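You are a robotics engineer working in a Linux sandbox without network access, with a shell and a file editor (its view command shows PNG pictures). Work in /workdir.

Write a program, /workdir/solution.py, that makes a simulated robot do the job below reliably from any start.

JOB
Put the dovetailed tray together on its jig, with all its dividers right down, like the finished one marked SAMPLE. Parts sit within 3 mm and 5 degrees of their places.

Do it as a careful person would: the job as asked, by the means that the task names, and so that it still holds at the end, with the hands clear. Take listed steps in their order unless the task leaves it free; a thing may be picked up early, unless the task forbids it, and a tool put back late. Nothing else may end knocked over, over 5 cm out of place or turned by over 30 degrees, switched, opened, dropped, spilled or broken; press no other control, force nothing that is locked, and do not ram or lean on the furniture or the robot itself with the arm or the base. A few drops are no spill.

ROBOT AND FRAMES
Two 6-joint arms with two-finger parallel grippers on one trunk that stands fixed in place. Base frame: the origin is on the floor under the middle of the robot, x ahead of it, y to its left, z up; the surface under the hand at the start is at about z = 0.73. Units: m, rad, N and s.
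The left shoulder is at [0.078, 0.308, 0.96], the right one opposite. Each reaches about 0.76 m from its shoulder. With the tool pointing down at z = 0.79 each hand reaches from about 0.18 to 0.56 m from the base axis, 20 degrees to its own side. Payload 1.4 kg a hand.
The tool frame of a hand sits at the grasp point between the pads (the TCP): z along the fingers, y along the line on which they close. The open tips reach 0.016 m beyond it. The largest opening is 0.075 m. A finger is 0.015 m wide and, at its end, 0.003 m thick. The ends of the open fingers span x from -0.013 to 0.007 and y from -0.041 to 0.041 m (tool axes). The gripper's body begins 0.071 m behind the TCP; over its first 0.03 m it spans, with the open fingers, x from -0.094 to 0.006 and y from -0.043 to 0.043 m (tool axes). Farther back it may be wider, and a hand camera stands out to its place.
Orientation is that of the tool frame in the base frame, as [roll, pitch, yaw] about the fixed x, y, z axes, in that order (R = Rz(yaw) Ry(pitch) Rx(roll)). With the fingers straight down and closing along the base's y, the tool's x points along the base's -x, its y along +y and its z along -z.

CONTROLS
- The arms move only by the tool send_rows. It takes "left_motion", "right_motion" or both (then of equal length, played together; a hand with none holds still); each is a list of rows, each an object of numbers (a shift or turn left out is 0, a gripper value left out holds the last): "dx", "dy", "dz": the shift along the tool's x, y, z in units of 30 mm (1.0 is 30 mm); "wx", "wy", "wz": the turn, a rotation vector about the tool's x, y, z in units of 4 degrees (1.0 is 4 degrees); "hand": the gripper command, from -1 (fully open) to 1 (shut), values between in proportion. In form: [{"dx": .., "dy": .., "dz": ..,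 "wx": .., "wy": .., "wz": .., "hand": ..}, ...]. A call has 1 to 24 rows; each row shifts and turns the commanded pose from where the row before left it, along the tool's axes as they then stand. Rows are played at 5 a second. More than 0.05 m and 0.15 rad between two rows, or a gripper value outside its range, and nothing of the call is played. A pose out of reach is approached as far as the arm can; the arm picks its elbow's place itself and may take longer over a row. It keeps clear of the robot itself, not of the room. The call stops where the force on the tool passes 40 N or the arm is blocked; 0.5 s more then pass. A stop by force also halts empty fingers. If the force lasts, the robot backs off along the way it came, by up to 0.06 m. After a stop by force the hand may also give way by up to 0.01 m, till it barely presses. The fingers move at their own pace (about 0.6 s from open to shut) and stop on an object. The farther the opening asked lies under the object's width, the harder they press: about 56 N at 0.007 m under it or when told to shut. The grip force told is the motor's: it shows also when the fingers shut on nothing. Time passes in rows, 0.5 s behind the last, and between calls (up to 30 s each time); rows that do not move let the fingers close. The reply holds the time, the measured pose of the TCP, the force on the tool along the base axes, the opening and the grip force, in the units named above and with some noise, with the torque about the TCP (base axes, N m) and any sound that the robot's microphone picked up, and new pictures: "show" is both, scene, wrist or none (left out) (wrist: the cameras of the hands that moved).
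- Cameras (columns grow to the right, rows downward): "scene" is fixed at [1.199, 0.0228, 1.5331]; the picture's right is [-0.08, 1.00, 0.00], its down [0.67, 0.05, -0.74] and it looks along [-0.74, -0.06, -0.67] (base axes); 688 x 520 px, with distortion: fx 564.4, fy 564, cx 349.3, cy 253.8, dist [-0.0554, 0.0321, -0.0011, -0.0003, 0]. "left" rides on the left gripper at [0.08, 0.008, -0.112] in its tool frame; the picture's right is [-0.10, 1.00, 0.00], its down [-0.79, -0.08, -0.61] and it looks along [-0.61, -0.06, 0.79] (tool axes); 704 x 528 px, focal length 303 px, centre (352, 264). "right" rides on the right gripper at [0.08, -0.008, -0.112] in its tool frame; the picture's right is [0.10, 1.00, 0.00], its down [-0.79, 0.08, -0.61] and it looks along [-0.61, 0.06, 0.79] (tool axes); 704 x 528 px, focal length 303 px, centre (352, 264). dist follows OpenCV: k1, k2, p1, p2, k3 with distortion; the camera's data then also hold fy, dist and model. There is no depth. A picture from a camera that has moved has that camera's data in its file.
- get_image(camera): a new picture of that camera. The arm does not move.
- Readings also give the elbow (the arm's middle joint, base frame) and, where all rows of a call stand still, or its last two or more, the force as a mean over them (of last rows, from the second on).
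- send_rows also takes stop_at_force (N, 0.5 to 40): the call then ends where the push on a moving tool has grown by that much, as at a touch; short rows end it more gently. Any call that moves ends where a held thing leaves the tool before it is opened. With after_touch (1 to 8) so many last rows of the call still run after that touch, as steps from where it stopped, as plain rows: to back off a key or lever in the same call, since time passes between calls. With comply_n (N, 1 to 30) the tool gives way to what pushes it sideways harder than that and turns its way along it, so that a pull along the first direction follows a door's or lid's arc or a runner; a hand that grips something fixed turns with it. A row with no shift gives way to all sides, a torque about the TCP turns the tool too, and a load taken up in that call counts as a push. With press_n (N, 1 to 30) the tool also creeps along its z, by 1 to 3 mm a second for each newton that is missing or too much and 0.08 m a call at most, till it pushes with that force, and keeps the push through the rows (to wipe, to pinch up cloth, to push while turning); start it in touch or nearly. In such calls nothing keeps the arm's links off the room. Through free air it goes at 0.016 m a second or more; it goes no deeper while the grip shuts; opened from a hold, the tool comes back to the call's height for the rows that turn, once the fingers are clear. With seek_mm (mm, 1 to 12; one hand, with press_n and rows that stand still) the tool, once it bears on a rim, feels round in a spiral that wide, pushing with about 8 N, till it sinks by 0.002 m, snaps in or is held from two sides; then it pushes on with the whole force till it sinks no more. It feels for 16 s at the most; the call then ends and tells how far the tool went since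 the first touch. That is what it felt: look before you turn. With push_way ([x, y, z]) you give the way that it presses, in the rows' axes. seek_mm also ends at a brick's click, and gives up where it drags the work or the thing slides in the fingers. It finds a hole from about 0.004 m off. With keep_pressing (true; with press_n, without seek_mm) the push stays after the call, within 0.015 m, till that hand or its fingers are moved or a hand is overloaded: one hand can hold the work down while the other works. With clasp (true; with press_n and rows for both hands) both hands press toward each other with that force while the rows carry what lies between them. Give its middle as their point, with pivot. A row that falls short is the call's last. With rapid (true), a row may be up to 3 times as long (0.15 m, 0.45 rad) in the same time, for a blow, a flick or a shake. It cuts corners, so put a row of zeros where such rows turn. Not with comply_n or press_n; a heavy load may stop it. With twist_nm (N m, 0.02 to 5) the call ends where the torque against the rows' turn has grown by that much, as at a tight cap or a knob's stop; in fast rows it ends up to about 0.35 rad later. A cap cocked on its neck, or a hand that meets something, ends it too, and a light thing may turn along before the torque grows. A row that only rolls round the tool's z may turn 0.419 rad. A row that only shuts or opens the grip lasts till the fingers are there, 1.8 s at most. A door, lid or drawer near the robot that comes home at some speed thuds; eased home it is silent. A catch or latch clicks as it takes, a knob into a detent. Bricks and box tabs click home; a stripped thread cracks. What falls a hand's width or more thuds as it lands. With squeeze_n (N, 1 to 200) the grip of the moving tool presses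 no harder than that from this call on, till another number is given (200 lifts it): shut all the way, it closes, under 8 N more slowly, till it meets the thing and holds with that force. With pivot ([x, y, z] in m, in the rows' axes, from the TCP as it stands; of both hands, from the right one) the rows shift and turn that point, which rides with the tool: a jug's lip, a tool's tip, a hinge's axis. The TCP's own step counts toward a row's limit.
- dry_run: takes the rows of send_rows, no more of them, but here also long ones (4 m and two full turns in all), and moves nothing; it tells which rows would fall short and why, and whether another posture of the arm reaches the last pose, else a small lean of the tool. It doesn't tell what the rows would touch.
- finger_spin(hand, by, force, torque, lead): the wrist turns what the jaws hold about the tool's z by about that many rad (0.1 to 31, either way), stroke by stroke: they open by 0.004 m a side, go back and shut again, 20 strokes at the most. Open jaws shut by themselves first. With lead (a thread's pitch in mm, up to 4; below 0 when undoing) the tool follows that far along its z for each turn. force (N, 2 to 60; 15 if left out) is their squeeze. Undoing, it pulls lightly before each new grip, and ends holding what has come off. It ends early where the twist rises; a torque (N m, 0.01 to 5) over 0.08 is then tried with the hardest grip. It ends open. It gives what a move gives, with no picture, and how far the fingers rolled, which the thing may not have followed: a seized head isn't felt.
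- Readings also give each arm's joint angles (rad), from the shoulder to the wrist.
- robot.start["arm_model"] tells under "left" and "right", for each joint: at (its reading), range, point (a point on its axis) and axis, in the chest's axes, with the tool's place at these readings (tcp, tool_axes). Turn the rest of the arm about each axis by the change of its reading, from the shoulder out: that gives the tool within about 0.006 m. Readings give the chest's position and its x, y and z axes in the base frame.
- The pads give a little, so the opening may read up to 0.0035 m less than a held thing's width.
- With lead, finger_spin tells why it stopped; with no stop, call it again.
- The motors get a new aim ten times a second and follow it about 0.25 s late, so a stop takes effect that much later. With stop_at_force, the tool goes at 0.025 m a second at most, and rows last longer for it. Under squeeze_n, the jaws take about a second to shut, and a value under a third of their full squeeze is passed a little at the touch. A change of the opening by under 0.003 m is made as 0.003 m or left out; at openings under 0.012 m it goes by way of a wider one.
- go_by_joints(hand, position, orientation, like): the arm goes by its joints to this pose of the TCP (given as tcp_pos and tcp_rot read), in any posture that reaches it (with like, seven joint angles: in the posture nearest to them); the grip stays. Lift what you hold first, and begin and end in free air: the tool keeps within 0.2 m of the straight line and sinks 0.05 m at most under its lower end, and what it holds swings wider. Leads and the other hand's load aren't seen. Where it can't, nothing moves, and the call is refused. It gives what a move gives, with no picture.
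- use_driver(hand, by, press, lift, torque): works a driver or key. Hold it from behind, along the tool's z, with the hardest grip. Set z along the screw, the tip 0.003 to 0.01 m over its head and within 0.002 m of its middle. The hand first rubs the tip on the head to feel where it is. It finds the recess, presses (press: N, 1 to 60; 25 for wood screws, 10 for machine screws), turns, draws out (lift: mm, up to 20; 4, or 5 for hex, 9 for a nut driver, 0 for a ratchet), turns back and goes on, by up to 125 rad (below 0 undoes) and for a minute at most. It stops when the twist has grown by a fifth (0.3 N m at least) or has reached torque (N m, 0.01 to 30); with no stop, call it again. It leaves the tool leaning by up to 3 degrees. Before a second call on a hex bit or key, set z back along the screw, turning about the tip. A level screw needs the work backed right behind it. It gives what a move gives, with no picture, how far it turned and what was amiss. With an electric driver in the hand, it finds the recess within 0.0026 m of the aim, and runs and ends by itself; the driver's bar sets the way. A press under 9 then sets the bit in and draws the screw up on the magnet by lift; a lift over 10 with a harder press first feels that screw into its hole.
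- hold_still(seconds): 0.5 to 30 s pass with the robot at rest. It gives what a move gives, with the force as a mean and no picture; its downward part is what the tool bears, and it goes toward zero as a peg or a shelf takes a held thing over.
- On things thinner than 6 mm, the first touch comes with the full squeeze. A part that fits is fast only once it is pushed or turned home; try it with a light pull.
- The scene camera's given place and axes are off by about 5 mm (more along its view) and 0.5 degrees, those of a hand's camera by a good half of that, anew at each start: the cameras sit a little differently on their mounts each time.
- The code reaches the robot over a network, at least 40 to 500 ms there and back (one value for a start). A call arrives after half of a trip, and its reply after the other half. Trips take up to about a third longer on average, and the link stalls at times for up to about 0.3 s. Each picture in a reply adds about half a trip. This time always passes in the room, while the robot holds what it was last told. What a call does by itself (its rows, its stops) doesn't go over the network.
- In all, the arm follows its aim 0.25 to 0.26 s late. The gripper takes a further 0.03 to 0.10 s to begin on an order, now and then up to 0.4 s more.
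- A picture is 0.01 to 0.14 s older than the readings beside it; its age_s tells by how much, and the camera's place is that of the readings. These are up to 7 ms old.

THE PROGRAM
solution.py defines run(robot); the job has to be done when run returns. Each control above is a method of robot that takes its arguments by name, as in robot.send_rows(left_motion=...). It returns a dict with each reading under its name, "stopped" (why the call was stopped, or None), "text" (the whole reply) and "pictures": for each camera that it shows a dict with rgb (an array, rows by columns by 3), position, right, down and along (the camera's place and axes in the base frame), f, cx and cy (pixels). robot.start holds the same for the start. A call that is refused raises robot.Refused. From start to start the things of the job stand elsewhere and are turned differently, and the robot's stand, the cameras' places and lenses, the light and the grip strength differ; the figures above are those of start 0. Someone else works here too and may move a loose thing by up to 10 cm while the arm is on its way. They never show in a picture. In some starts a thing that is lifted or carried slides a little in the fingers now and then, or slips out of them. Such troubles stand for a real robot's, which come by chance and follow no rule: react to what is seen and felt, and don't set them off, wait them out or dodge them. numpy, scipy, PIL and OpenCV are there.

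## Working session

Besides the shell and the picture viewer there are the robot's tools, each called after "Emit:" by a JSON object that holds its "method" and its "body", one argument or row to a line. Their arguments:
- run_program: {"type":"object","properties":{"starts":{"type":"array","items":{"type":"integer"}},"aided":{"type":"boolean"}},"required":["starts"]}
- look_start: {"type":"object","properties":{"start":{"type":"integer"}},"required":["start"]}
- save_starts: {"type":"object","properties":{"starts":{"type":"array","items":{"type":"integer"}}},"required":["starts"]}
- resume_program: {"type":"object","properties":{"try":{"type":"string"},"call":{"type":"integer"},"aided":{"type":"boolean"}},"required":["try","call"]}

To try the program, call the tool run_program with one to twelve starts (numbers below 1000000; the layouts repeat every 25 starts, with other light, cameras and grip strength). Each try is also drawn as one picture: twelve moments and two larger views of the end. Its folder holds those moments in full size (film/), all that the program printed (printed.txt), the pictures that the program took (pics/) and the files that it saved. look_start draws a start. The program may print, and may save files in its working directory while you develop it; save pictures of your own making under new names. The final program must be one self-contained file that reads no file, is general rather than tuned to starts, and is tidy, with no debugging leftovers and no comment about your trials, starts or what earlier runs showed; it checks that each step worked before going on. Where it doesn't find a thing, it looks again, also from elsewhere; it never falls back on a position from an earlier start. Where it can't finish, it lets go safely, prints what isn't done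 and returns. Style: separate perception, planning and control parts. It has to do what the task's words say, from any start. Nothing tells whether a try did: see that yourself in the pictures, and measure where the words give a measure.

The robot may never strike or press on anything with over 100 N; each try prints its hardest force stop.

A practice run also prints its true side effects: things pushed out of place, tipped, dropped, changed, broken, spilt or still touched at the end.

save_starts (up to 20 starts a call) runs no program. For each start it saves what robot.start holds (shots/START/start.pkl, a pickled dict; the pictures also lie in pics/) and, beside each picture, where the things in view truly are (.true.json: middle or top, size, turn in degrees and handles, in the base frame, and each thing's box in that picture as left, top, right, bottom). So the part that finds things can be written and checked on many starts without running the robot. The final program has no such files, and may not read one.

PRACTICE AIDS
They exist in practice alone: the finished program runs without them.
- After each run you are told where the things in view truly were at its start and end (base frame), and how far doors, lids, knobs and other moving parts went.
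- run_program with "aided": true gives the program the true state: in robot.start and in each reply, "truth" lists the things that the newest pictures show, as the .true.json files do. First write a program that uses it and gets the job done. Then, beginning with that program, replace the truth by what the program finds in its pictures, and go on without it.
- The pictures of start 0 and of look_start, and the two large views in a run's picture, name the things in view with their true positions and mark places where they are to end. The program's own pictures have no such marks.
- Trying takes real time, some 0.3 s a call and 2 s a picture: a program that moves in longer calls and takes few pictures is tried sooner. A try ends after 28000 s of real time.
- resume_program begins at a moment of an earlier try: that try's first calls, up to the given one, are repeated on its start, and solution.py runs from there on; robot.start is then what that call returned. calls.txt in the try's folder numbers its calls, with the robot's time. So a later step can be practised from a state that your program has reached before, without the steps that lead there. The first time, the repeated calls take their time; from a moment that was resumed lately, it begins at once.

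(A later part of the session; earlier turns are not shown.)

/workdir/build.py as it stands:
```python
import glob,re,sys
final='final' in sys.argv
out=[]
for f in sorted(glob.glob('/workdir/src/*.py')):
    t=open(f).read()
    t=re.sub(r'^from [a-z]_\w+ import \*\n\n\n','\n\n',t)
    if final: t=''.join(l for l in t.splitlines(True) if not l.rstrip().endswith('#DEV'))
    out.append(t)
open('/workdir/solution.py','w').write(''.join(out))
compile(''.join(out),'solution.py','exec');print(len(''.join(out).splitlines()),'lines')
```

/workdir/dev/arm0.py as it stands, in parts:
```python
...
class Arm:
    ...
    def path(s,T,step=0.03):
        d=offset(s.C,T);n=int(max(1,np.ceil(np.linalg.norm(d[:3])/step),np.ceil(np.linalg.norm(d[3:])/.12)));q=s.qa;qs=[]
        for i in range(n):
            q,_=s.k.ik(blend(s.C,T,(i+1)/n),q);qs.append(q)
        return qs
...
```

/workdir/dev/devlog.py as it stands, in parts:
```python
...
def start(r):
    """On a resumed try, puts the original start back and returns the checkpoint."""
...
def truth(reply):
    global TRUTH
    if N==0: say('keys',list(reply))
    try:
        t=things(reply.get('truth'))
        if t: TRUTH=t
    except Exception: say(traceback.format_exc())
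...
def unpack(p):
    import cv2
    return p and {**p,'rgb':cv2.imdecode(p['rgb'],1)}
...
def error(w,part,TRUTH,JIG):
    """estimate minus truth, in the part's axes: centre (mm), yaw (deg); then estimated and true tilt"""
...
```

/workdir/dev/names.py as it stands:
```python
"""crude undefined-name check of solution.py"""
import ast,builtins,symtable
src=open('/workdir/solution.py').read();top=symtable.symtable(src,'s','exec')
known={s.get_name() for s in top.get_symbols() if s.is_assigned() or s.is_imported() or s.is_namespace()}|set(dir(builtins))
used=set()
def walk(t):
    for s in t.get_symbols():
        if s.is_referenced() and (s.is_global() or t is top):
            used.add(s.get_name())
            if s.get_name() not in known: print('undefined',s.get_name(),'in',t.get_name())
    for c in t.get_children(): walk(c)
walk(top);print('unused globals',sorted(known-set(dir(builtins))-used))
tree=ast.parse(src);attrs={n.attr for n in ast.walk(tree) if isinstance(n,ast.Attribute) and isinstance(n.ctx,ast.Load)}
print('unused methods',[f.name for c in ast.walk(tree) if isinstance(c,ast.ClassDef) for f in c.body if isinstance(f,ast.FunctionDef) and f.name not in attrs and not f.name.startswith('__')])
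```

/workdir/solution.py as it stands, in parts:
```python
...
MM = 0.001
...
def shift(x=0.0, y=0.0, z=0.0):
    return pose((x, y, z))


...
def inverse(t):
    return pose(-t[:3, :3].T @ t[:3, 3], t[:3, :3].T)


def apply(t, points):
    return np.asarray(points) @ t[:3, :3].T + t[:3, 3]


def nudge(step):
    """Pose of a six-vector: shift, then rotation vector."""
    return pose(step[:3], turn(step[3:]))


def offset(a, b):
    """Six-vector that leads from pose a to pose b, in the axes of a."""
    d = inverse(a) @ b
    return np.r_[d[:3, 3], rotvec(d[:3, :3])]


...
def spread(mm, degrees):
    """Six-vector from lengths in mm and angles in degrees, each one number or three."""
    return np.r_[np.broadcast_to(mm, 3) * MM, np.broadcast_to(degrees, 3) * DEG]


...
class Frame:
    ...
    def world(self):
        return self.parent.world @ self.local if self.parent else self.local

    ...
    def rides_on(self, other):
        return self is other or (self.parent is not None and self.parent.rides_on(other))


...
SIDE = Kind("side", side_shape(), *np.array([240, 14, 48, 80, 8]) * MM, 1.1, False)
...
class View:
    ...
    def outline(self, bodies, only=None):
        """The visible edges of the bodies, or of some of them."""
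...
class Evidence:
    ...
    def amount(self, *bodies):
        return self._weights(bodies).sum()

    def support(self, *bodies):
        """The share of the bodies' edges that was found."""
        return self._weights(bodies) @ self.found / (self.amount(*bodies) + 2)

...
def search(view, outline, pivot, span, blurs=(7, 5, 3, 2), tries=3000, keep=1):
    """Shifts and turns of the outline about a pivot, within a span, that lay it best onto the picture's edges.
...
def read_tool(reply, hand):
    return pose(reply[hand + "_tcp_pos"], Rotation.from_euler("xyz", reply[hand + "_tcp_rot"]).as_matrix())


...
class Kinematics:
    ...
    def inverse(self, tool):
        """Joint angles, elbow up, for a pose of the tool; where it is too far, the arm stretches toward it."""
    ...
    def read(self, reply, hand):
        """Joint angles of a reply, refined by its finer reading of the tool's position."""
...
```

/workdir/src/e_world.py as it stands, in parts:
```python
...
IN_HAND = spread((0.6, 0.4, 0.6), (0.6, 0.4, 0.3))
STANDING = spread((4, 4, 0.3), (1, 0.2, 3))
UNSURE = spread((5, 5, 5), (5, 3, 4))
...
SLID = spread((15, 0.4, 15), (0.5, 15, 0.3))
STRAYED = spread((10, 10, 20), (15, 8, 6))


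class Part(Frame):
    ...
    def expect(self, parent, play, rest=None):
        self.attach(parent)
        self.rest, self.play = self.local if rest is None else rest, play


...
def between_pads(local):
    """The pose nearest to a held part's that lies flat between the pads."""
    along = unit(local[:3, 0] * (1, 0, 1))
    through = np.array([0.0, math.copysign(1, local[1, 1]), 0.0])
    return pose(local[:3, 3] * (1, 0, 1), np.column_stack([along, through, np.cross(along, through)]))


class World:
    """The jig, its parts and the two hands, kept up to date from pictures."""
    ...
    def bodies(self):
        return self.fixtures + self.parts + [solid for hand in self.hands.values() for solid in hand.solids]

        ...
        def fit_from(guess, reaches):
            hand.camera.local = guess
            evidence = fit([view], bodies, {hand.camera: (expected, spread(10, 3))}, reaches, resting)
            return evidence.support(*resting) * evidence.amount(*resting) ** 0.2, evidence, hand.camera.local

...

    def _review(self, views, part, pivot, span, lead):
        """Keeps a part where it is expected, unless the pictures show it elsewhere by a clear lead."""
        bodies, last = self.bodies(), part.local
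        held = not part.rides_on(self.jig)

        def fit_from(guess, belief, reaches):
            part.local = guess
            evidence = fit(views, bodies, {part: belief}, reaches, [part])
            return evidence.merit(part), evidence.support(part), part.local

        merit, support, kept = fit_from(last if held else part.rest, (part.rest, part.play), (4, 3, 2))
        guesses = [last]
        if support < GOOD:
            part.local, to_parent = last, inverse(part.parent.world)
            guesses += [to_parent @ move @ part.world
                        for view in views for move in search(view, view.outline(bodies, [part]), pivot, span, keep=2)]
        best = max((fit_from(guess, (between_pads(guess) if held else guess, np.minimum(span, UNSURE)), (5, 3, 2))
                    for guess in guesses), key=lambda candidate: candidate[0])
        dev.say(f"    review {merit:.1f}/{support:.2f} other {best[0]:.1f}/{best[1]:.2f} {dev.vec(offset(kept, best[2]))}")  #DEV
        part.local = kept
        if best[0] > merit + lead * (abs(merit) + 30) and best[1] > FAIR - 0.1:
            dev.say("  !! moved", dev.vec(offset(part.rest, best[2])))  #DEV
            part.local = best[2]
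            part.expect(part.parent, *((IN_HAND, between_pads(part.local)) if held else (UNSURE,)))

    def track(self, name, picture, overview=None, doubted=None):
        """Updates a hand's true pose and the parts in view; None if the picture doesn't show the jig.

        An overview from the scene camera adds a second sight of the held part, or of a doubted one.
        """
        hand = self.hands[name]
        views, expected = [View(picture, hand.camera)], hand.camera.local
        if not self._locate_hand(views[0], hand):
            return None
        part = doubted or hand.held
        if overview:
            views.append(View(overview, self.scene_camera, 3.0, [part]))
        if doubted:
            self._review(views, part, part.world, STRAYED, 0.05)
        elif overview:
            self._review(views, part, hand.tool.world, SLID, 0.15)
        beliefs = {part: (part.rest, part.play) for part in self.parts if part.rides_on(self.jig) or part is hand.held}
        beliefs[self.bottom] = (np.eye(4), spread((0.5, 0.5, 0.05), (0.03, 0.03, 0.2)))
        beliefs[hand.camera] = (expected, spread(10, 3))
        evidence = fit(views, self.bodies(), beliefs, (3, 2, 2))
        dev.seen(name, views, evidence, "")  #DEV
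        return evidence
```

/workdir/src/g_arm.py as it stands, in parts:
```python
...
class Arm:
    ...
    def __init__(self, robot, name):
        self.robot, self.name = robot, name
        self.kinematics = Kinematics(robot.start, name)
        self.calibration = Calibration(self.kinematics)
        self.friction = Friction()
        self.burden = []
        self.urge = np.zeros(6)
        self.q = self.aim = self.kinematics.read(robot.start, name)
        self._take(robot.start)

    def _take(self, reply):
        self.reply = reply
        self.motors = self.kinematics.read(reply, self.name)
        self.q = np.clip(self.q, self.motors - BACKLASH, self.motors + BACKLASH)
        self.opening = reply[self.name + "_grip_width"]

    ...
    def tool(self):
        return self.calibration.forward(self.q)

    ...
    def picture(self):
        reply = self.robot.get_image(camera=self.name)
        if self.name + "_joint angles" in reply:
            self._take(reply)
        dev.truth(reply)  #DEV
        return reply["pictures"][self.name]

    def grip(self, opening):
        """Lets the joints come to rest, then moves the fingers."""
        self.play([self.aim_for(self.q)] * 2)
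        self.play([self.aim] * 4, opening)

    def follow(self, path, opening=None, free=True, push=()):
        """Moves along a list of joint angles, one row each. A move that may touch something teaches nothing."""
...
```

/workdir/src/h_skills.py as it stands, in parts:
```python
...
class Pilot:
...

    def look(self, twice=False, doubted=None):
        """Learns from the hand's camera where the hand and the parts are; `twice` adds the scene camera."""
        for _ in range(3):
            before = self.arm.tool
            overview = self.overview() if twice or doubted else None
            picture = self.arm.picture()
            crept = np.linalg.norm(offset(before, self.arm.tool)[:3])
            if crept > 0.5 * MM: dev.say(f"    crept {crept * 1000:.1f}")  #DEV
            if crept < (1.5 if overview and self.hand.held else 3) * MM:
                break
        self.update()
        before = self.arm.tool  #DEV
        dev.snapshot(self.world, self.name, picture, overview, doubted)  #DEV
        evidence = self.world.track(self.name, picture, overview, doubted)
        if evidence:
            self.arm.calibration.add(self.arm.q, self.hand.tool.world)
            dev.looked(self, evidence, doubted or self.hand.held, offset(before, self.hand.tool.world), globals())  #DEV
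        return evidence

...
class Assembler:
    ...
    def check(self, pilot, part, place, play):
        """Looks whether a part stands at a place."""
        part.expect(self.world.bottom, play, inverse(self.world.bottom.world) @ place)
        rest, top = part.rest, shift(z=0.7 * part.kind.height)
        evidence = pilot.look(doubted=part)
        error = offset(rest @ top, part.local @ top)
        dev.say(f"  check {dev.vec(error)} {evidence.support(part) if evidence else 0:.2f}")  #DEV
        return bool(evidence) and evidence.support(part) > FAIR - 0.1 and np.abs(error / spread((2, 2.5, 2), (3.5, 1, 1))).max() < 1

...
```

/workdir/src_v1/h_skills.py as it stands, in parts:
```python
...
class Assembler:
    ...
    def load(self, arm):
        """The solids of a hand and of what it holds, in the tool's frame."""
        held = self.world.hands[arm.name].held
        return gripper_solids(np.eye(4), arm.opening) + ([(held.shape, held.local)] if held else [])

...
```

```bash
cd /workdir && python - <<'E'
import re
def sub(f,a,b):
    t=open(f).read();assert t.count(a)==1,(f,a,t.count(a));open(f,'w').write(t.replace(a,b))
f='src/e_world.py'
sub(f,'''STRAYED = spread((10, 10, 20), (15, 8, 6))
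''','''STUCK = spread((0.3, 0.3, 20), (1, 8, 0.2))
TIPPED = spread((0.3, 0.3, 8), (15, 3, 0.2))
STRAYED = spread((10, 10, 20), (15, 8, 6))
''')
sub(f,'''        bodies, last = self.bodies(), part.local
        held = not part.rides_on(self.jig)
''','''        bodies, held, play = self.bodies(), not part.rides_on(self.jig), np.minimum(span, UNSURE)
        last = part.local if held else part.rest @ nudge(np.clip(offset(part.rest, part.local), -span, span))
''')
sub(f,'''            part.local, to_parent = last, inverse(part.parent.world)
            guesses += [to_parent @ move @ part.world
                        for view in views for move in search(view, view.outline(bodies, [part]), pivot, span, keep=2)]
        best = max((fit_from(guess, (between_pads(guess) if held else guess, np.minimum(span, UNSURE)), (5, 3, 2))
                    for guess in guesses), key=lambda candidate: candidate[0])
''','''            part.local, to_parent = last if held else part.rest, inverse(part.parent.world)
            pivot = part.parent.world if held else part.world
            guesses += [to_parent @ move @ part.world
                        for view in views for move in search(view, view.outline(bodies, [part]), pivot, span, keep=2)]
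        best = max((fit_from(guess, (between_pads(guess) if held else guess, play), (5, 3, 2)) for guess in guesses),
                   key=lambda candidate: candidate[0])
''')
sub(f,"part.expect(part.parent, *((IN_HAND, between_pads(part.local)) if held else (UNSURE,)))","part.expect(part.parent, *((IN_HAND, between_pads(part.local)) if held else (play,)))")
sub(f,"def _review(self, views, part, pivot, span, lead):","def _review(self, views, part, span, lead):")
sub(f,"def track(self, name, picture, overview=None, doubted=None):","def track(self, name, picture, overview=None, doubted=None, span=STRAYED):")
sub(f,"self._review(views, part, part.world, STRAYED, 0.05)","self._review(views, part, span, 0.08)")
sub(f,"self._review(views, part, hand.tool.world, SLID, 0.15)","self._review(views, part, SLID, 0.15)")
f='src/g_arm.py'
sub(f,'''        reply = self.robot.get_image(camera=self.name)
        if self.name + "_joint angles" in reply:
            self._take(reply)
        dev.truth(reply)  #DEV
        return reply["pictures"][self.name]
''','''        reply = self.robot.get_image(camera=self.name)
        dev.truth(reply)  #DEV
        return reply["pictures"][self.name]

    def at_rest(self, picture):
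        """Whether the arm still stood for a picture where it was last read; if not, it is read anew."""
        crept = np.linalg.norm(apply(read_tool(self.reply, self.name), self.lens) - picture["position"]) > 1.3 * MM
        if crept:
            dev.say("    crept")  #DEV
            self._take(self.robot.hold_still(seconds=0.5))
        return not crept
''')
sub(f,'''        self.burden = []
        self.urge''','''        self.lens = apply(inverse(read_tool(robot.start, name)), robot.start["pictures"][name]["position"])
        self.burden = []
        self.urge''')
f='src/h_skills.py'
sub(f,'''    def look(self, twice=False, doubted=None):''','''    def look(self, twice=False, doubted=None, span=STRAYED):''')
sub(f,'''            before = self.arm.tool
            overview = self.overview() if twice or doubted else None
            picture = self.arm.picture()
            crept = np.linalg.norm(offset(before, self.arm.tool)[:3])
            if crept > 0.5 * MM: dev.say(f"    crept {crept * 1000:.1f}")  #DEV
            if crept < (1.5 if overview and self.hand.held else 3) * MM:
                break
''','''            overview = self.overview() if twice or doubted else None
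            picture = self.arm.picture()
            if self.arm.at_rest(picture):
                break
''')
sub(f,"self.world.track(self.name, picture, overview, doubted)","self.world.track(self.name, picture, overview, doubted, span)")
sub(f,"evidence = pilot.look(doubted=part)","evidence = pilot.look(doubted=part, span=STRAYED if play is STANDING else TIPPED if part.kind is SIDE else STUCK)")
E
python build.py && python dev/names.py && cat > dev/rp.py <<'E'
"""rp.py RUN.. : replay the doubted looks"""
import sys,pickle,glob,numpy as np
sys.path.insert(0,'/workdir/dev');sys.path.insert(0,'/workdir')
import solution as S,devlog as dev
g=vars(S)
for run in sys.argv[1:]:
    d=f'/workdir/runs/{run}';st=pickle.load(open(d+'/start.pkl','rb'));w=S.World(st)
    for f in sorted(glob.glob(d+'/dbg/*.pkl')):
        D=pickle.load(open(f,'rb'))
        if D.get('doubted') is None: continue
        dev.load(w,D['state'],g);p=w.parts[D['doubted']];rest=p.rest
        span=S.STRAYED if p.play is S.STANDING else S.TIPPED if p.kind is S.SIDE else S.STUCK
        out=[];dev.say=lambda *a:out.append(' '.join(map(str,a)).strip())
        ev=w.track(D['name'],dev.unpack(D['picture']),dev.unpack(D['overview']),p,span)
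        top=S.shift(z=.7*p.kind.height);e=dev.error(w,p,D['truth'],D['jig'])
        print(run,f[-7:-4],p.kind.name[:5],out[0][7:],'M' if len(out)>1 else '',dev.vec(S.offset(rest@top,p.local@top)),f'{ev.support(p):.2f}',dev.vec(e,[1]*6) if e is not None else '')
E
(python dev/rp.py 014_start25 014_start34 > /tmp/a.txt &  python dev/rp.py 014_start30 013_start14 > /tmp/b.txt; wait); cat /tmp/a.txt /tmp/b.txt | cut -c5-
```

```text
1656 lines
unused globals ['SHORT', 'run']
unused methods []
start25 014 side 114.3/0.84 other 115.0/0.82 [0.2 0.0 -0.1 0.0 -0.1 0.0]  [-0.2 0.2 -0.0 -0.1 -0.1 0.2] 0.82 [0.4 0.2 -0.0 0.2 0.1 0.0]
start25 026 side -8.7/0.24 other 64.7/0.74 [-0.5 0.2 0.8 -2.4 -0.3 -0.3] M [-0.4 1.4 0.3 -1.9 -0.2 -0.3] 0.79 [0.7 -0.7 0.3 -0.1 1.9 0.0]
start25 027 side 53.1/0.78 other 65.2/0.88 [-0.2 -0.4 -0.3 -0.5 -0.3 -0.0] M [-0.7 -0.2 -0.2 -0.3 -0.3 -0.1] 0.88 [0.4 -0.7 -0.2 -0.0 0.4 0.0]
start25 037 side 121.1/0.78 other 129.3/0.83 [-0.2 -0.1 0.2 -0.1 -0.0 0.0]  [-0.2 -0.2 -0.0 -0.1 -0.0 -0.0] 0.83 [0.4 -0.6 -0.0 -0.2 0.1 0.0]
start25 044 end 69.6/0.54 other 69.9/0.55 [0.0 0.0 -0.1 0.0 -0.1 -0.0]  [-0.0 0.5 -0.0 0.2 -0.0 0.1] 0.55 [0.3 -0.2 -0.0 -0.0 0.2 0.0]
start25 054 end 81.8/0.71 other 69.7/0.74 [0.0 -0.2 -0.1 -0.2 -0.1 -0.1]  [-0.2 -0.2 -0.0 0.1 -0.0 -0.0] 0.76 [0.2 0.2 -0.0 -0.2 0.1 0.0]
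start25 063 end 81.9/0.82 other 76.6/0.80 [0.0 0.3 -0.3 0.2 -0.1 -0.2]  [0.0 0.1 -0.0 0.0 0.0 0.0] 0.82 [0.3 0.1 -0.0 -0.1 0.0 0.0]
start25 072 long  57.3/0.81 other 53.6/0.72 [0.2 -0.0 13.7 1.4 2.0 0.2]  [0.0 0.3 0.0 -0.2 0.0 0.0] 0.80 [0.2 0.2 0.0 -0.1 0.2 0.0]
start25 085 long  69.7/0.88 other 69.9/0.90 [-0.3 0.0 0.2 -0.0 -0.1 0.1]  [-0.1 -0.5 -0.0 0.3 -0.0 0.0] 0.88 [0.9 0.7 -0.0 0.0 0.3 0.0]
start25 094 short 45.1/0.75 other 45.8/0.76 [-0.2 -0.1 0.3 -0.2 -0.0 0.1]  [0.0 -0.1 0.0 0.1 -0.0 0.0] 0.74 [-0.5 -0.1 -0.0 -0.0 0.1 0.0]
start25 105 short 51.9/0.78 other 56.8/0.82 [-0.4 0.2 0.8 0.2 0.6 0.1]  [-0.0 0.2 0.0 -0.2 -0.0 0.1] 0.80 [0.3 0.3 -0.0 0.0 0.2 0.0]
start25 114 short 44.2/0.75 other 55.6/0.79 [-0.1 -0.0 1.3 0.0 1.6 0.1] M [-0.1 0.2 0.4 -0.3 0.1 0.1] 0.73 [-0.6 0.5 0.4 0.1 0.3 0.0]
start25 125 short 38.8/0.69 other 40.4/0.73 [-0.5 -0.1 1.2 -0.1 0.7 0.0]  [-0.0 -0.2 0.0 0.2 0.0 0.0] 0.74 [0.4 0.4 -0.0 -0.1 0.2 0.0]
start34 014 side 148.1/0.84 other 149.8/0.88 [0.1 -0.0 -0.1 -0.0 -0.1 0.0]  [0.1 0.1 -0.1 -0.0 -0.0 -0.1] 0.86 [-0.0 0.3 -0.1 -0.0 0.0 0.0]
start34 027 side 76.2/0.53 other 89.1/0.57 [-0.1 0.1 0.6 -0.1 -0.2 0.0] M [-0.5 -0.5 0.3 -0.1 -0.0 -0.0] 0.61 [-1.1 0.2 0.3 -0.0 0.1 0.0]
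start34 028 side 115.2/0.66 other 118.2/0.67 [-0.2 0.3 0.1 0.3 0.2 -0.1]  [0.2 -0.1 0.0 0.0 0.0 -0.0] 0.66 [-0.4 0.6 0.0 0.0 0.0 0.0]
start34 042 side 161.1/0.75 other 163.4/0.75 [0.1 -0.2 0.0 -0.2 -0.1 0.0]  [-0.1 -0.3 -0.0 0.3 -0.0 -0.0] 0.74 [0.1 -0.5 -0.0 -0.1 0.3 0.0]
start34 050 end 96.9/0.81 other 140.4/0.86 [-0.1 0.3 -0.3 0.3 0.1 -0.0] M [-0.6 -0.2 -0.6 -0.3 -0.0 0.2] 0.81 [-0.5 -0.0 -0.6 -0.1 0.3 0.0]
start34 065 end 54.5/0.78 other 51.8/0.77 [-0.1 -0.2 -0.3 -0.2 -0.1 -0.0]  [-0.2 -0.4 -0.0 0.3 -0.0 0.1] 0.79 [0.4 0.0 -0.1 -0.0 0.3 0.0]
start34 072 end 81.3/0.62 other 90.2/0.77 [-0.2 -0.0 -0.3 0.0 0.1 0.0]  [-0.9 0.3 -0.2 -0.0 -0.0 -0.0] 0.78 [-0.2 0.1 -0.3 -0.2 0.0 0.0]
start34 083 end 46.0/0.66 other 46.5/0.68 [-0.0 -0.1 -0.4 0.0 0.1 0.2]  [0.3 -0.5 -0.0 0.2 0.0 -0.0] 0.67 [-0.2 0.3 -0.0 0.0 0.3 0.0]
start34 092 long  89.1/0.90 other 83.2/0.89 [-0.2 -0.0 0.2 -0.1 -0.1 0.1]  [-0.2 -0.5 0.0 0.3 -0.0 -0.0] 0.90 [0.4 0.4 0.0 0.1 0.3 0.0]
start34 102 long  107.6/0.83 other 118.2/0.87 [-0.2 0.0 0.8 -0.1 0.0 -0.0]  [0.2 -0.5 0.0 0.2 0.0 -0.0] 0.87 [-0.0 0.5 0.0 -0.0 0.2 0.0]
start34 111 short 39.6/0.89 other 39.2/0.85 [-0.5 0.0 2.6 -0.0 0.7 -0.1]  [0.0 -0.1 0.0 0.0 -0.0 -0.0] 0.92 [0.3 0.0 -0.0 -0.1 0.0 0.0]
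start34 122 short 44.3/0.90 other 44.1/0.88 [-0.3 -0.3 2.1 -0.4 0.5 -0.1]  [-0.0 -0.2 0.0 0.2 0.0 0.0] 0.91 [0.6 -0.1 -0.0 -0.1 0.2 0.0]
start34 131 short 48.3/0.87 other 49.3/0.82 [-0.6 0.0 2.7 -0.5 3.0 0.1]  [0.0 0.1 -0.0 -0.1 0.0 0.0] 0.86 [0.1 -0.8 -0.0 0.1 0.1 0.0]
start34 141 short 46.5/0.84 other 45.3/0.79 [-0.2 -0.1 2.0 0.0 2.6 0.0]  [0.0 -0.0 0.0 -0.0 -0.0 -0.0] 0.83 [0.0 0.2 -0.0 -0.1 0.0 0.0]
start30 019 side 113.6/0.68 other 124.6/0.80 [0.5 -0.1 -0.5 0.1 -0.3 0.1]  [0.0 -0.0 -0.0 -0.0 -0.1 -0.0] 0.69 [0.2 -0.3 -0.0 0.1 0.1 0.0]
start30 020 side 107.2/0.71 other 108.2/0.72 [0.1 -0.0 -0.2 0.0 -0.1 -0.0]  [0.1 -0.0 -0.0 -0.0 -0.0 -0.1] 0.72 [0.1 -0.4 -0.0 0.0 0.0 0.0]
start30 029 side 102.8/0.74 other 106.1/0.76 [0.3 -0.2 -0.2 -0.3 -0.2 0.0]  [-0.0 -0.3 -0.0 0.3 -0.0 -0.1] 0.74 [-0.5 -0.6 -0.0 -0.1 0.3 0.0]
start30 037 end 63.6/0.76 other 64.0/0.77 [0.0 -0.0 -0.0 -0.0 -0.0 0.0]  [-0.3 -0.1 -0.1 -0.1 0.0 0.1] 0.78 [-0.1 0.5 -0.0 0.1 0.1 0.0]
start30 047 end 68.2/0.80 other 70.3/0.83 [-0.1 0.1 0.0 0.2 -0.2 -0.0]  [-0.1 0.1 -0.0 0.0 -0.0 -0.0] 0.83 [0.3 0.5 -0.0 -0.2 0.1 0.0]
start30 056 end 97.1/0.81 other 96.2/0.80 [-0.2 0.0 -0.1 0.0 0.2 -0.0]  [0.2 0.4 -0.1 0.1 0.0 0.2] 0.80 [0.4 -0.1 -0.1 -0.2 0.1 0.0]
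start30 066 end 89.2/0.75 other 69.0/0.72 [0.3 -0.0 0.2 -0.0 -0.2 0.1]  [0.0 -0.7 0.0 0.3 -0.0 0.0] 0.76 [0.5 0.5 -0.0 -0.0 0.4 0.0]
start30 075 long  111.9/0.88 other 113.6/0.89 [-0.1 -0.0 0.1 -0.0 0.0 -0.0]  [-0.1 -0.5 0.0 0.2 -0.0 -0.0] 0.88 [-0.1 0.5 0.0 0.0 0.2 0.0]
start30 085 long  102.8/0.87 other 99.5/0.85 [-0.1 -0.0 0.1 -0.0 -0.1 -0.0]  [-0.2 -0.3 -0.0 0.1 -0.0 -0.0] 0.87 [-0.2 0.9 -0.0 -0.0 0.1 0.0]
start30 096 short 46.7/0.91 other 7.4/0.38 [-0.2 -0.1 11.3 1.1 -1.1 -0.0]  [0.0 0.0 0.0 -0.0 -0.0 0.0] 0.91 [0.5 0.7 -0.0 -0.0 0.0 0.0]
start30 110 short 56.6/0.84 other 35.0/0.63 [-0.2 -0.3 3.7 0.1 3.9 0.1]  [0.0 -0.2 0.0 0.2 -0.0 0.0] 0.84 [-0.1 0.3 -0.0 0.1 0.2 0.0]
start30 121 short 56.6/0.84 other 48.7/0.75 [0.1 -0.1 1.7 0.1 2.2 -0.1]  [0.0 0.2 0.0 -0.2 0.0 0.0] 0.84 [0.0 -0.0 -0.0 0.0 0.2 0.0]
start30 131 short 49.6/0.80 other 46.1/0.76 [-0.6 -0.1 1.8 0.0 2.4 -0.0]  [0.0 0.1 -0.0 -0.1 0.0 -0.0] 0.80 [0.1 0.1 -0.0 -0.0 0.1 0.0]
start30 142 short 53.2/0.82 other 49.6/0.83 [0.3 -0.2 -0.1 -0.2 0.0 -0.1]  [0.0 -0.1 -0.0 0.1 -0.0 -0.0] 0.84 [0.2 0.7 -0.0 -0.0 0.1 0.0]
start14 017 side 158.7/0.94 other 110.8/0.88 [-0.6 0.0 0.7 -0.0 0.2 -0.0]  [-0.3 0.1 -0.0 -0.1 -0.0 0.0] 0.94 [-0.4 -0.3 -0.0 0.2 0.1 0.0]
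start14 032 side -45.9/0.13 other 117.3/0.87 [0.2 0.5 3.4 -12.0 0.2 -0.0] M [0.3 7.4 2.6 -11.8 0.1 0.0] 0.84 [-0.5 0.2 -0.0 0.1 11.8 12.0]
start14 033 side 3.7/0.31 other 110.4/0.74 [-0.0 -0.8 -1.5 4.1 0.4 -0.2] M [-0.0 -2.0 -0.4 2.1 0.1 0.0] 0.78 [-0.8 -1.0 -0.4 0.1 2.1 2.0]
start14 034 side 136.1/0.80 other 135.9/0.79 [0.1 0.2 -0.7 0.4 0.1 -0.0]  [0.1 -0.3 0.0 0.3 0.0 0.0] 0.78 [-0.6 0.4 -0.0 0.1 0.3 0.0]
start14 044 side 59.0/0.82 other 59.5/0.82 [-0.1 -0.2 0.0 -0.2 0.0 -0.0]  [-0.1 -0.4 -0.0 0.4 -0.0 0.0] 0.86 [0.3 0.3 -0.0 -0.0 0.4 0.0]
start14 053 end 78.0/0.76 other 80.4/0.77 [-0.9 -0.1 -0.9 -0.0 0.4 -0.1]  [-0.2 -0.1 -0.1 -0.2 0.0 0.1] 0.76 [0.2 -0.3 -0.1 0.1 0.2 0.0]
start14 068 end 80.1/0.90 other 89.5/0.87 [-0.0 0.4 -0.4 0.5 0.2 0.0] M [0.1 0.3 -0.3 0.4 0.2 -0.0] 0.85 [0.4 0.1 -0.3 -0.1 0.4 0.0]
start14 077 end 94.5/0.88 other 94.5/0.88 [-0.2 0.0 -0.6 0.1 0.0 -0.0]  [0.1 0.2 -0.1 0.0 -0.0 0.1] 0.88 [-0.2 0.1 -0.1 -0.2 0.0 0.0]
start14 088 end 65.0/0.78 other 65.9/0.79 [0.3 -0.2 0.1 -0.2 -0.2 -0.1]  [0.1 -0.4 -0.0 0.3 0.0 -0.1] 0.79 [0.2 0.4 -0.0 -0.1 0.3 0.0]
start14 099 long  89.1/0.84 other 89.4/0.84 [-0.0 -0.1 -0.0 -0.0 -0.1 -0.1]  [-0.2 -0.5 -0.0 0.3 -0.0 -0.1] 0.84 [-0.1 -0.1 -0.0 -0.1 0.3 0.0]
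start14 109 long  96.6/0.86 other 95.2/0.86 [-0.0 -0.1 0.0 -0.0 -0.1 -0.0]  [-0.1 -0.4 -0.0 0.2 -0.0 -0.1] 0.86 [-0.1 -0.0 -0.0 -0.1 0.2 0.0]
start14 121 short 39.7/0.92 other 15.5/0.51 [-0.0 -0.4 7.7 -1.2 3.2 0.0]  [0.0 -0.1 0.0 0.1 0.0 0.0] 0.91 [-0.0 0.5 -0.0 -0.1 0.1 0.0]
start14 133 short 32.7/0.87 other 12.7/0.48 [0.3 0.2 14.5 -1.3 -1.0 0.1]  [0.0 0.1 0.0 -0.2 -0.0 -0.0] 0.90 [0.5 0.0 -0.0 -0.1 0.1 0.0]
start14 148 short 35.7/0.87 other 11.9/0.46 [0.4 0.1 12.3 1.4 -2.5 0.1]  [0.0 0.1 0.0 -0.1 -0.0 0.0] 0.86 [0.9 0.2 -0.0 -0.1 0.1 0.0]
start14 190 short 41.9/0.77 other 41.2/0.77 [0.0 -0.4 0.6 -0.4 0.3 -0.1]  [0.0 0.3 0.0 -0.2 0.0 -0.1] 0.75 [-0.2 0.6 0.0 -0.1 0.2 0.0]
```

```bash
cd /workdir && python build.py final && python dev/names.py && grep -n "dev" solution.py | head
```

```text
1621 lines
unused globals ['SHORT', 'run']
unused methods []
```

Emit:
{"method": "run_program", "body": {
  "starts": [104,110]
}}

```text
start 104: the program ran to its end; ended at 539 s after 410 calls; force stops 0; side effects: none; picture: runs/015_start104/film.png
truly, at the start (base frame, m): tray side middle [0.56, 0.295, 0.78], turned 0.0 degrees; tray side middle [0.56, 0.245, 0.78], turned 0.0 degrees; tray end middle [0.53, -0.361, 0.784], turned -90.0 degrees; tray end middle [0.53, -0.406, 0.784], turned -90.0 degrees; long divider middle [0.56, 0.199, 0.78], turned 0.0 degrees; long divider middle [0.56, 0.155, 0.78], turned 0.0 degrees; short divider middle [0.53, -0.213, 0.78], turned 0.0 degrees; short divider middle [0.53, -0.249, 0.78], turned 0.0 degrees; short divider middle [0.53, -0.285, 0.78], turned 0.0 degrees; short divider middle [0.53, -0.321, 0.78], turned 0.0 degrees
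truly, at the end (base frame, m): tray side middle [0.458, -0.044, 0.782], turned -90.0 degrees; tray side middle [0.6, -0.045, 0.782], turned 90.0 degrees; tray end middle [0.529, -0.149, 0.786], turned 90.0 degrees; tray end middle [0.529, 0.059, 0.786], turned -90.0 degrees; long divider middle [0.508, -0.045, 0.782], turned -90.0 degrees; long divider middle [0.551, -0.045, 0.782], turned -90.0 degrees; short divider middle [0.53, 0.015, 0.782], turned 0.0 degrees; short divider middle [0.529, -0.025, 0.782], turned 0.0 degrees; short divider middle [0.529, -0.065, 0.782], turned 0.0 degrees; short divider middle [0.529, -0.105, 0.782], turned 0.0 degrees
The tray is assembled.

start 110: the program ran to its end; ended at 617 s after 454 calls; force stops 0; side effects: none; picture: runs/015_start110/film.png
truly, at the start (base frame, m): tray side middle [0.51, 0.395, 0.78], turned 0.0 degrees; tray side middle [0.51, 0.345, 0.78], turned 0.0 degrees; tray end middle [0.48, -0.261, 0.784], turned -90.0 degrees; tray end middle [0.48, -0.306, 0.784], turned -90.0 degrees; long divider middle [0.51, 0.299, 0.78], turned 0.0 degrees; long divider middle [0.51, 0.255, 0.78], turned 0.0 degrees; short divider middle [0.48, -0.113, 0.78], turned 0.0 degrees; short divider middle [0.48, -0.149, 0.78], turned 0.0 degrees; short divider middle [0.48, -0.185, 0.78], turned 0.0 degrees; short divider middle [0.48, -0.221, 0.78], turned 0.0 degrees
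truly, at the end (base frame, m): tray side middle [0.408, 0.055, 0.782], turned -90.0 degrees; tray side middle [0.551, 0.055, 0.782], turned 90.0 degrees; tray end middle [0.48, -0.049, 0.786], turned 90.0 degrees; tray end middle [0.479, 0.159, 0.786], turned -90.0 degrees; long divider middle [0.458, 0.055, 0.782], turned -90.0 degrees; long divider middle [0.501, 0.055, 0.782], turned -90.0 degrees; short divider middle [0.479, 0.115, 0.782], turned 0.0 degrees; short divider middle [0.48, 0.075, 0.782], turned 0.0 degrees; short divider middle [0.479, 0.035, 0.782], turned 0.0 degrees; short divider middle [0.479, -0.005, 0.782], turned 0.0 degrees; tray bottom middle [0.48, 0.055, 0.756], turned -90.0 degrees; dovetail jig board middle [0.51, 0.055, 0.752], turned -90.0 degrees
The tray is assembled.
```

View /workdir/runs/015_start110/film.png

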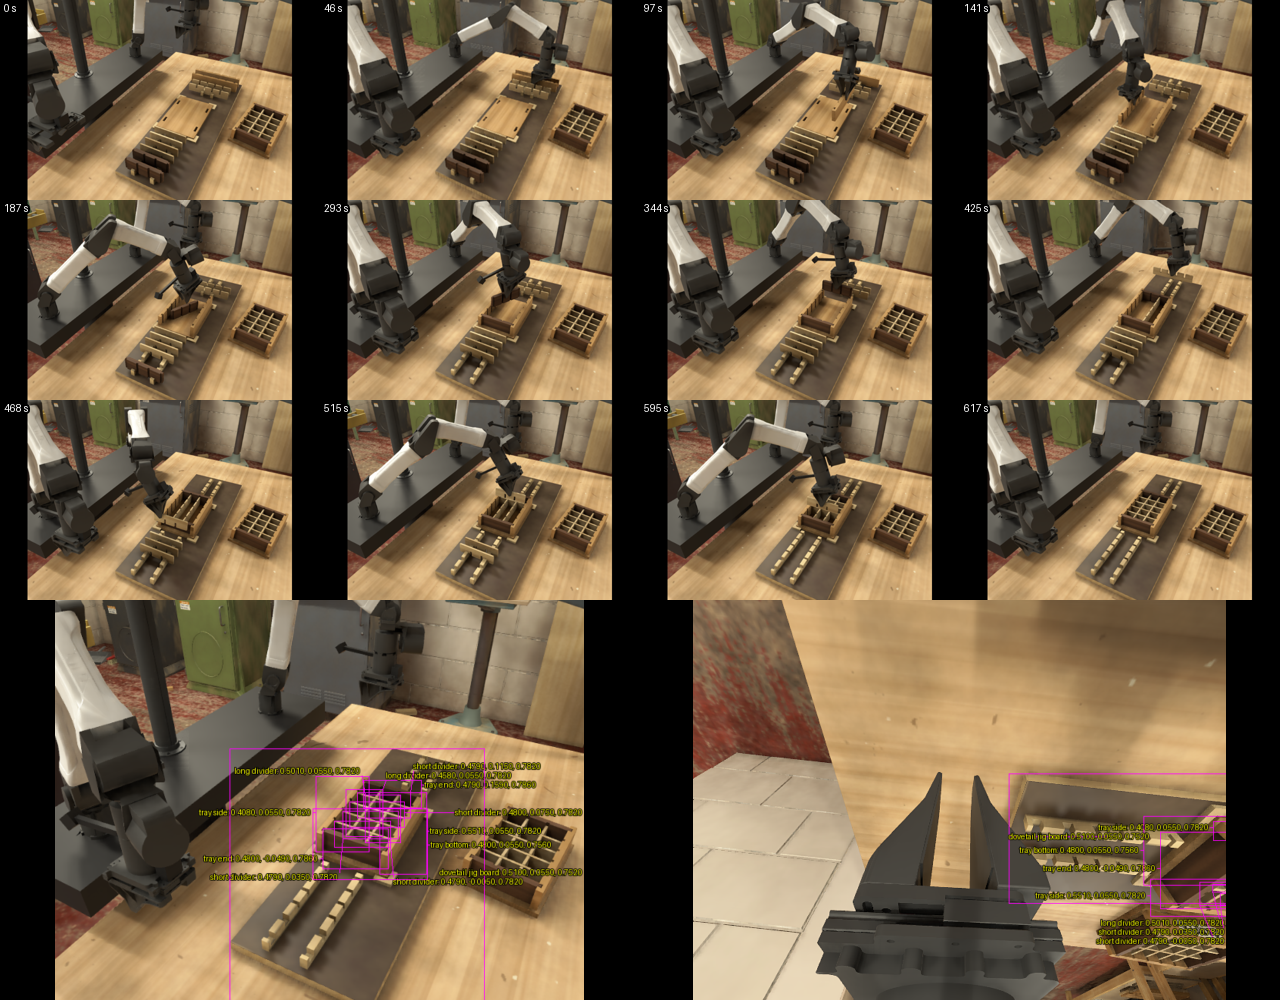

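```bash
cd /workdir && cp solution.py dev/fallback_015.py && cat runs/015_start1*/printed.txt && ls runs | tail -4
```

```text
The tray is assembled.
The tray is assembled.
014_start30
014_start34
015_start104
015_start110
```

```bash
cd /workdir && grep -h " mount " runs/01[234]_*/dev.txt | awk '{print $NF}' | sort -n | paste -sd' ' && cat > dev/sup.py <<'E'
"""support of every resting part in each look without a held part"""
import sys,pickle,glob,numpy as np
sys.path.insert(0,'/workdir/dev');sys.path.insert(0,'/workdir')
import solution as S,devlog as dev
g=vars(S)
for run in sys.argv[1:]:
    d=f'/workdir/runs/{run}';st=pickle.load(open(d+'/start.pkl','rb'));w=S.World(st)
    Ds=[pickle.load(open(f,'rb')) for f in sorted(glob.glob(d+'/dbg/*.pkl'))];Ds=[D for D in Ds if 'state' in D];out=[]
    for i,D in enumerate(Ds):
        if D['state']['hands'][D['name']][1] is not None or D['doubted'] is not None or i<4: continue
        nxt=next((E['state']['hands'][E['name']][1] for E in Ds[i:] if E['state']['hands'][E['name']][1] is not None),None)
        if nxt is None: continue
        dev.load(w,D['state'],g);ev=w.track(D['name'],dev.unpack(D['picture']));p=w.parts[nxt]
        first=Ds[i-1]['doubted'] is not None or i==4
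        out.append(('\n' if first else '')+f'{p.kind.name[:2]} {ev.support(p):.2f}/{ev.amount(p):.0f}')
    print(run,' '.join(out).replace('\n','| '))
E
python build.py; (python dev/sup.py 014_start25 014_start34 013_start2 > /tmp/a.txt &  python dev/sup.py 014_start30 013_start14 014_start28 > /tmp/b.txt; wait); cat /tmp/a.txt /tmp/b.txt; python - <<'E'
import pickle
st=pickle.load(open('/workdir/runs/014_start25/start.pkl','rb'));print(st['arm_model']['left']['range'],st['arm_model']['left']['at'])
E
```

```text
0.91 0.91 0.91 0.92 0.92 0.94 0.95 0.95 0.95 0.95 0.95 0.95 0.95 0.95 0.95 0.95 0.95 0.95 0.95 0.95 0.95 0.96 0.96 0.96
1656 lines
014_start25 | si 0.97/141 si 0.90/192 | si 0.87/150 si 0.84/165 | si 0.97/120 si 0.91/190 | en 0.73/107 en 0.71/134 | en 0.53/125 en 0.74/140 | en 0.75/117 en 0.75/148 | lo 0.75/75 lo 0.58/46 | lo 0.78/105 lo 0.73/89 | sh 0.63/78 sh 0.73/91 | sh 0.73/95 sh 0.72/88 | sh 0.72/82 sh 0.70/100 | sh 0.70/81 sh 0.73/97 sh 0.72/99
014_start34 | si 0.97/139 si 0.92/204 | si 0.81/123 si 0.81/167 | si 0.90/146 si 0.92/197 si 0.93/202 | en 0.84/88 en 0.77/112 en 0.75/108 | en 0.71/152 en 0.85/115 | en 0.75/94 en 0.82/134 | en 0.77/132 en 0.77/160 | lo 0.80/92 lo 0.74/81 | lo 0.79/110 lo 0.69/159 | sh 0.69/53 sh 0.59/32 | sh 0.71/56 sh 0.66/39 | sh 0.76/44 sh 0.72/25 | sh 0.69/77 sh 0.69/77 | sh 0.79/48 sh 0.64/24
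013_start2 | si 0.99/141 si 0.95/174 si 0.90/166 | si 0.87/178 si 0.83/165 si 0.79/142 | si 0.96/169 si 0.92/161 si 0.92/180 | en 0.80/98 en 0.75/132 en 0.71/126 | en 0.66/147 en 0.77/114 en 0.84/101 | en 0.80/91 en 0.82/80 en 0.81/133 en 0.74/68 | lo 0.81/93 lo 0.76/94 lo 0.76/78 | lo 0.81/102 lo 0.82/120 lo 0.71/163 | sh 0.62/55 sh 0.65/52 sh 0.62/37 | sh 0.78/83 sh 0.72/85 sh 0.64/73 | sh 0.77/87 sh 0.70/87 sh 0.67/80 | sh 0.78/92 sh 0.77/98 sh 0.70/94 sh 0.72/94
014_start30 | si 0.98/136 si 0.93/188 si 0.92/195 | si 0.90/150 si 0.93/197 | en 0.82/80 en 0.80/91 | en 0.81/128 en 0.80/117 | en 0.80/97 en 0.78/117 en 0.79/119 | en 0.78/138 en 0.81/184 | lo 0.78/106 lo 0.71/165 | lo 0.78/114 lo 0.79/159 | sh 0.71/56 sh 0.61/39 | sh 0.74/81 sh 0.68/73 sh 0.66/79 | sh 0.68/81 sh 0.74/85 | sh 0.80/95 sh 0.67/91 | sh 0.79/58 sh 0.72/50 sh 0.67/44
013_start14 | si 0.99/146 si 0.98/168 si 0.99/159 si 0.95/159 si 0.94/157 | si 0.92/129 si 0.90/131 si 0.79/118 | si 0.98/137 si 0.97/147 si 0.93/293 | en 0.79/108 en 0.73/120 en 0.73/134 | en 0.71/116 en 0.75/155 en 0.75/179 | en 0.73/105 en 0.68/112 en 0.66/132 | en 0.77/116 en 0.82/143 en 0.84/154 | lo 0.78/106 lo 0.73/120 lo 0.70/165 | lo 0.76/102 lo 0.75/125 lo 0.75/154 | sh 0.73/58 sh 0.73/54 sh 0.73/51 sh 0.66/47 | sh 0.70/54 sh 0.75/53 sh 0.68/39 sh 0.68/37 | sh 0.76/55 sh 0.72/53 sh 0.64/37 | sh 0.75/81 sh 0.75/81 sh 0.66/70 sh 0.65/72
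014_start28 | si 0.99/149 si 0.92/167 si 0.95/145 | si 0.96/113 si 0.79/141 | si 0.93/165 si 0.92/146 | en 0.81/83 en 0.77/110 | en 0.66/114 en 0.70/159 en 0.74/168 | en 0.81/96 en 0.82/90 | lo 0.69/107 lo 0.69/166 | lo 0.73/109 lo 0.70/152 | sh 0.77/84 sh 0.63/79 sh 0.61/79 | sh 0.72/68 sh 0.63/92 | sh 0.74/84 sh 0.65/98 | sh 0.74/85 sh 0.67/99 sh 0.72/108
[[-2.58309, 3.01942], [-1.53589, 2.05949], [0.0, 0.0], [0.03491, 3.05433], [-1.53589, 1.53589], [0.03491, 3.10669], [-2.05949, 2.05949]] [-0.39322, 0.11065, 0.0, 1.69384, 1.35438, 1.58319, -0.38135]
```

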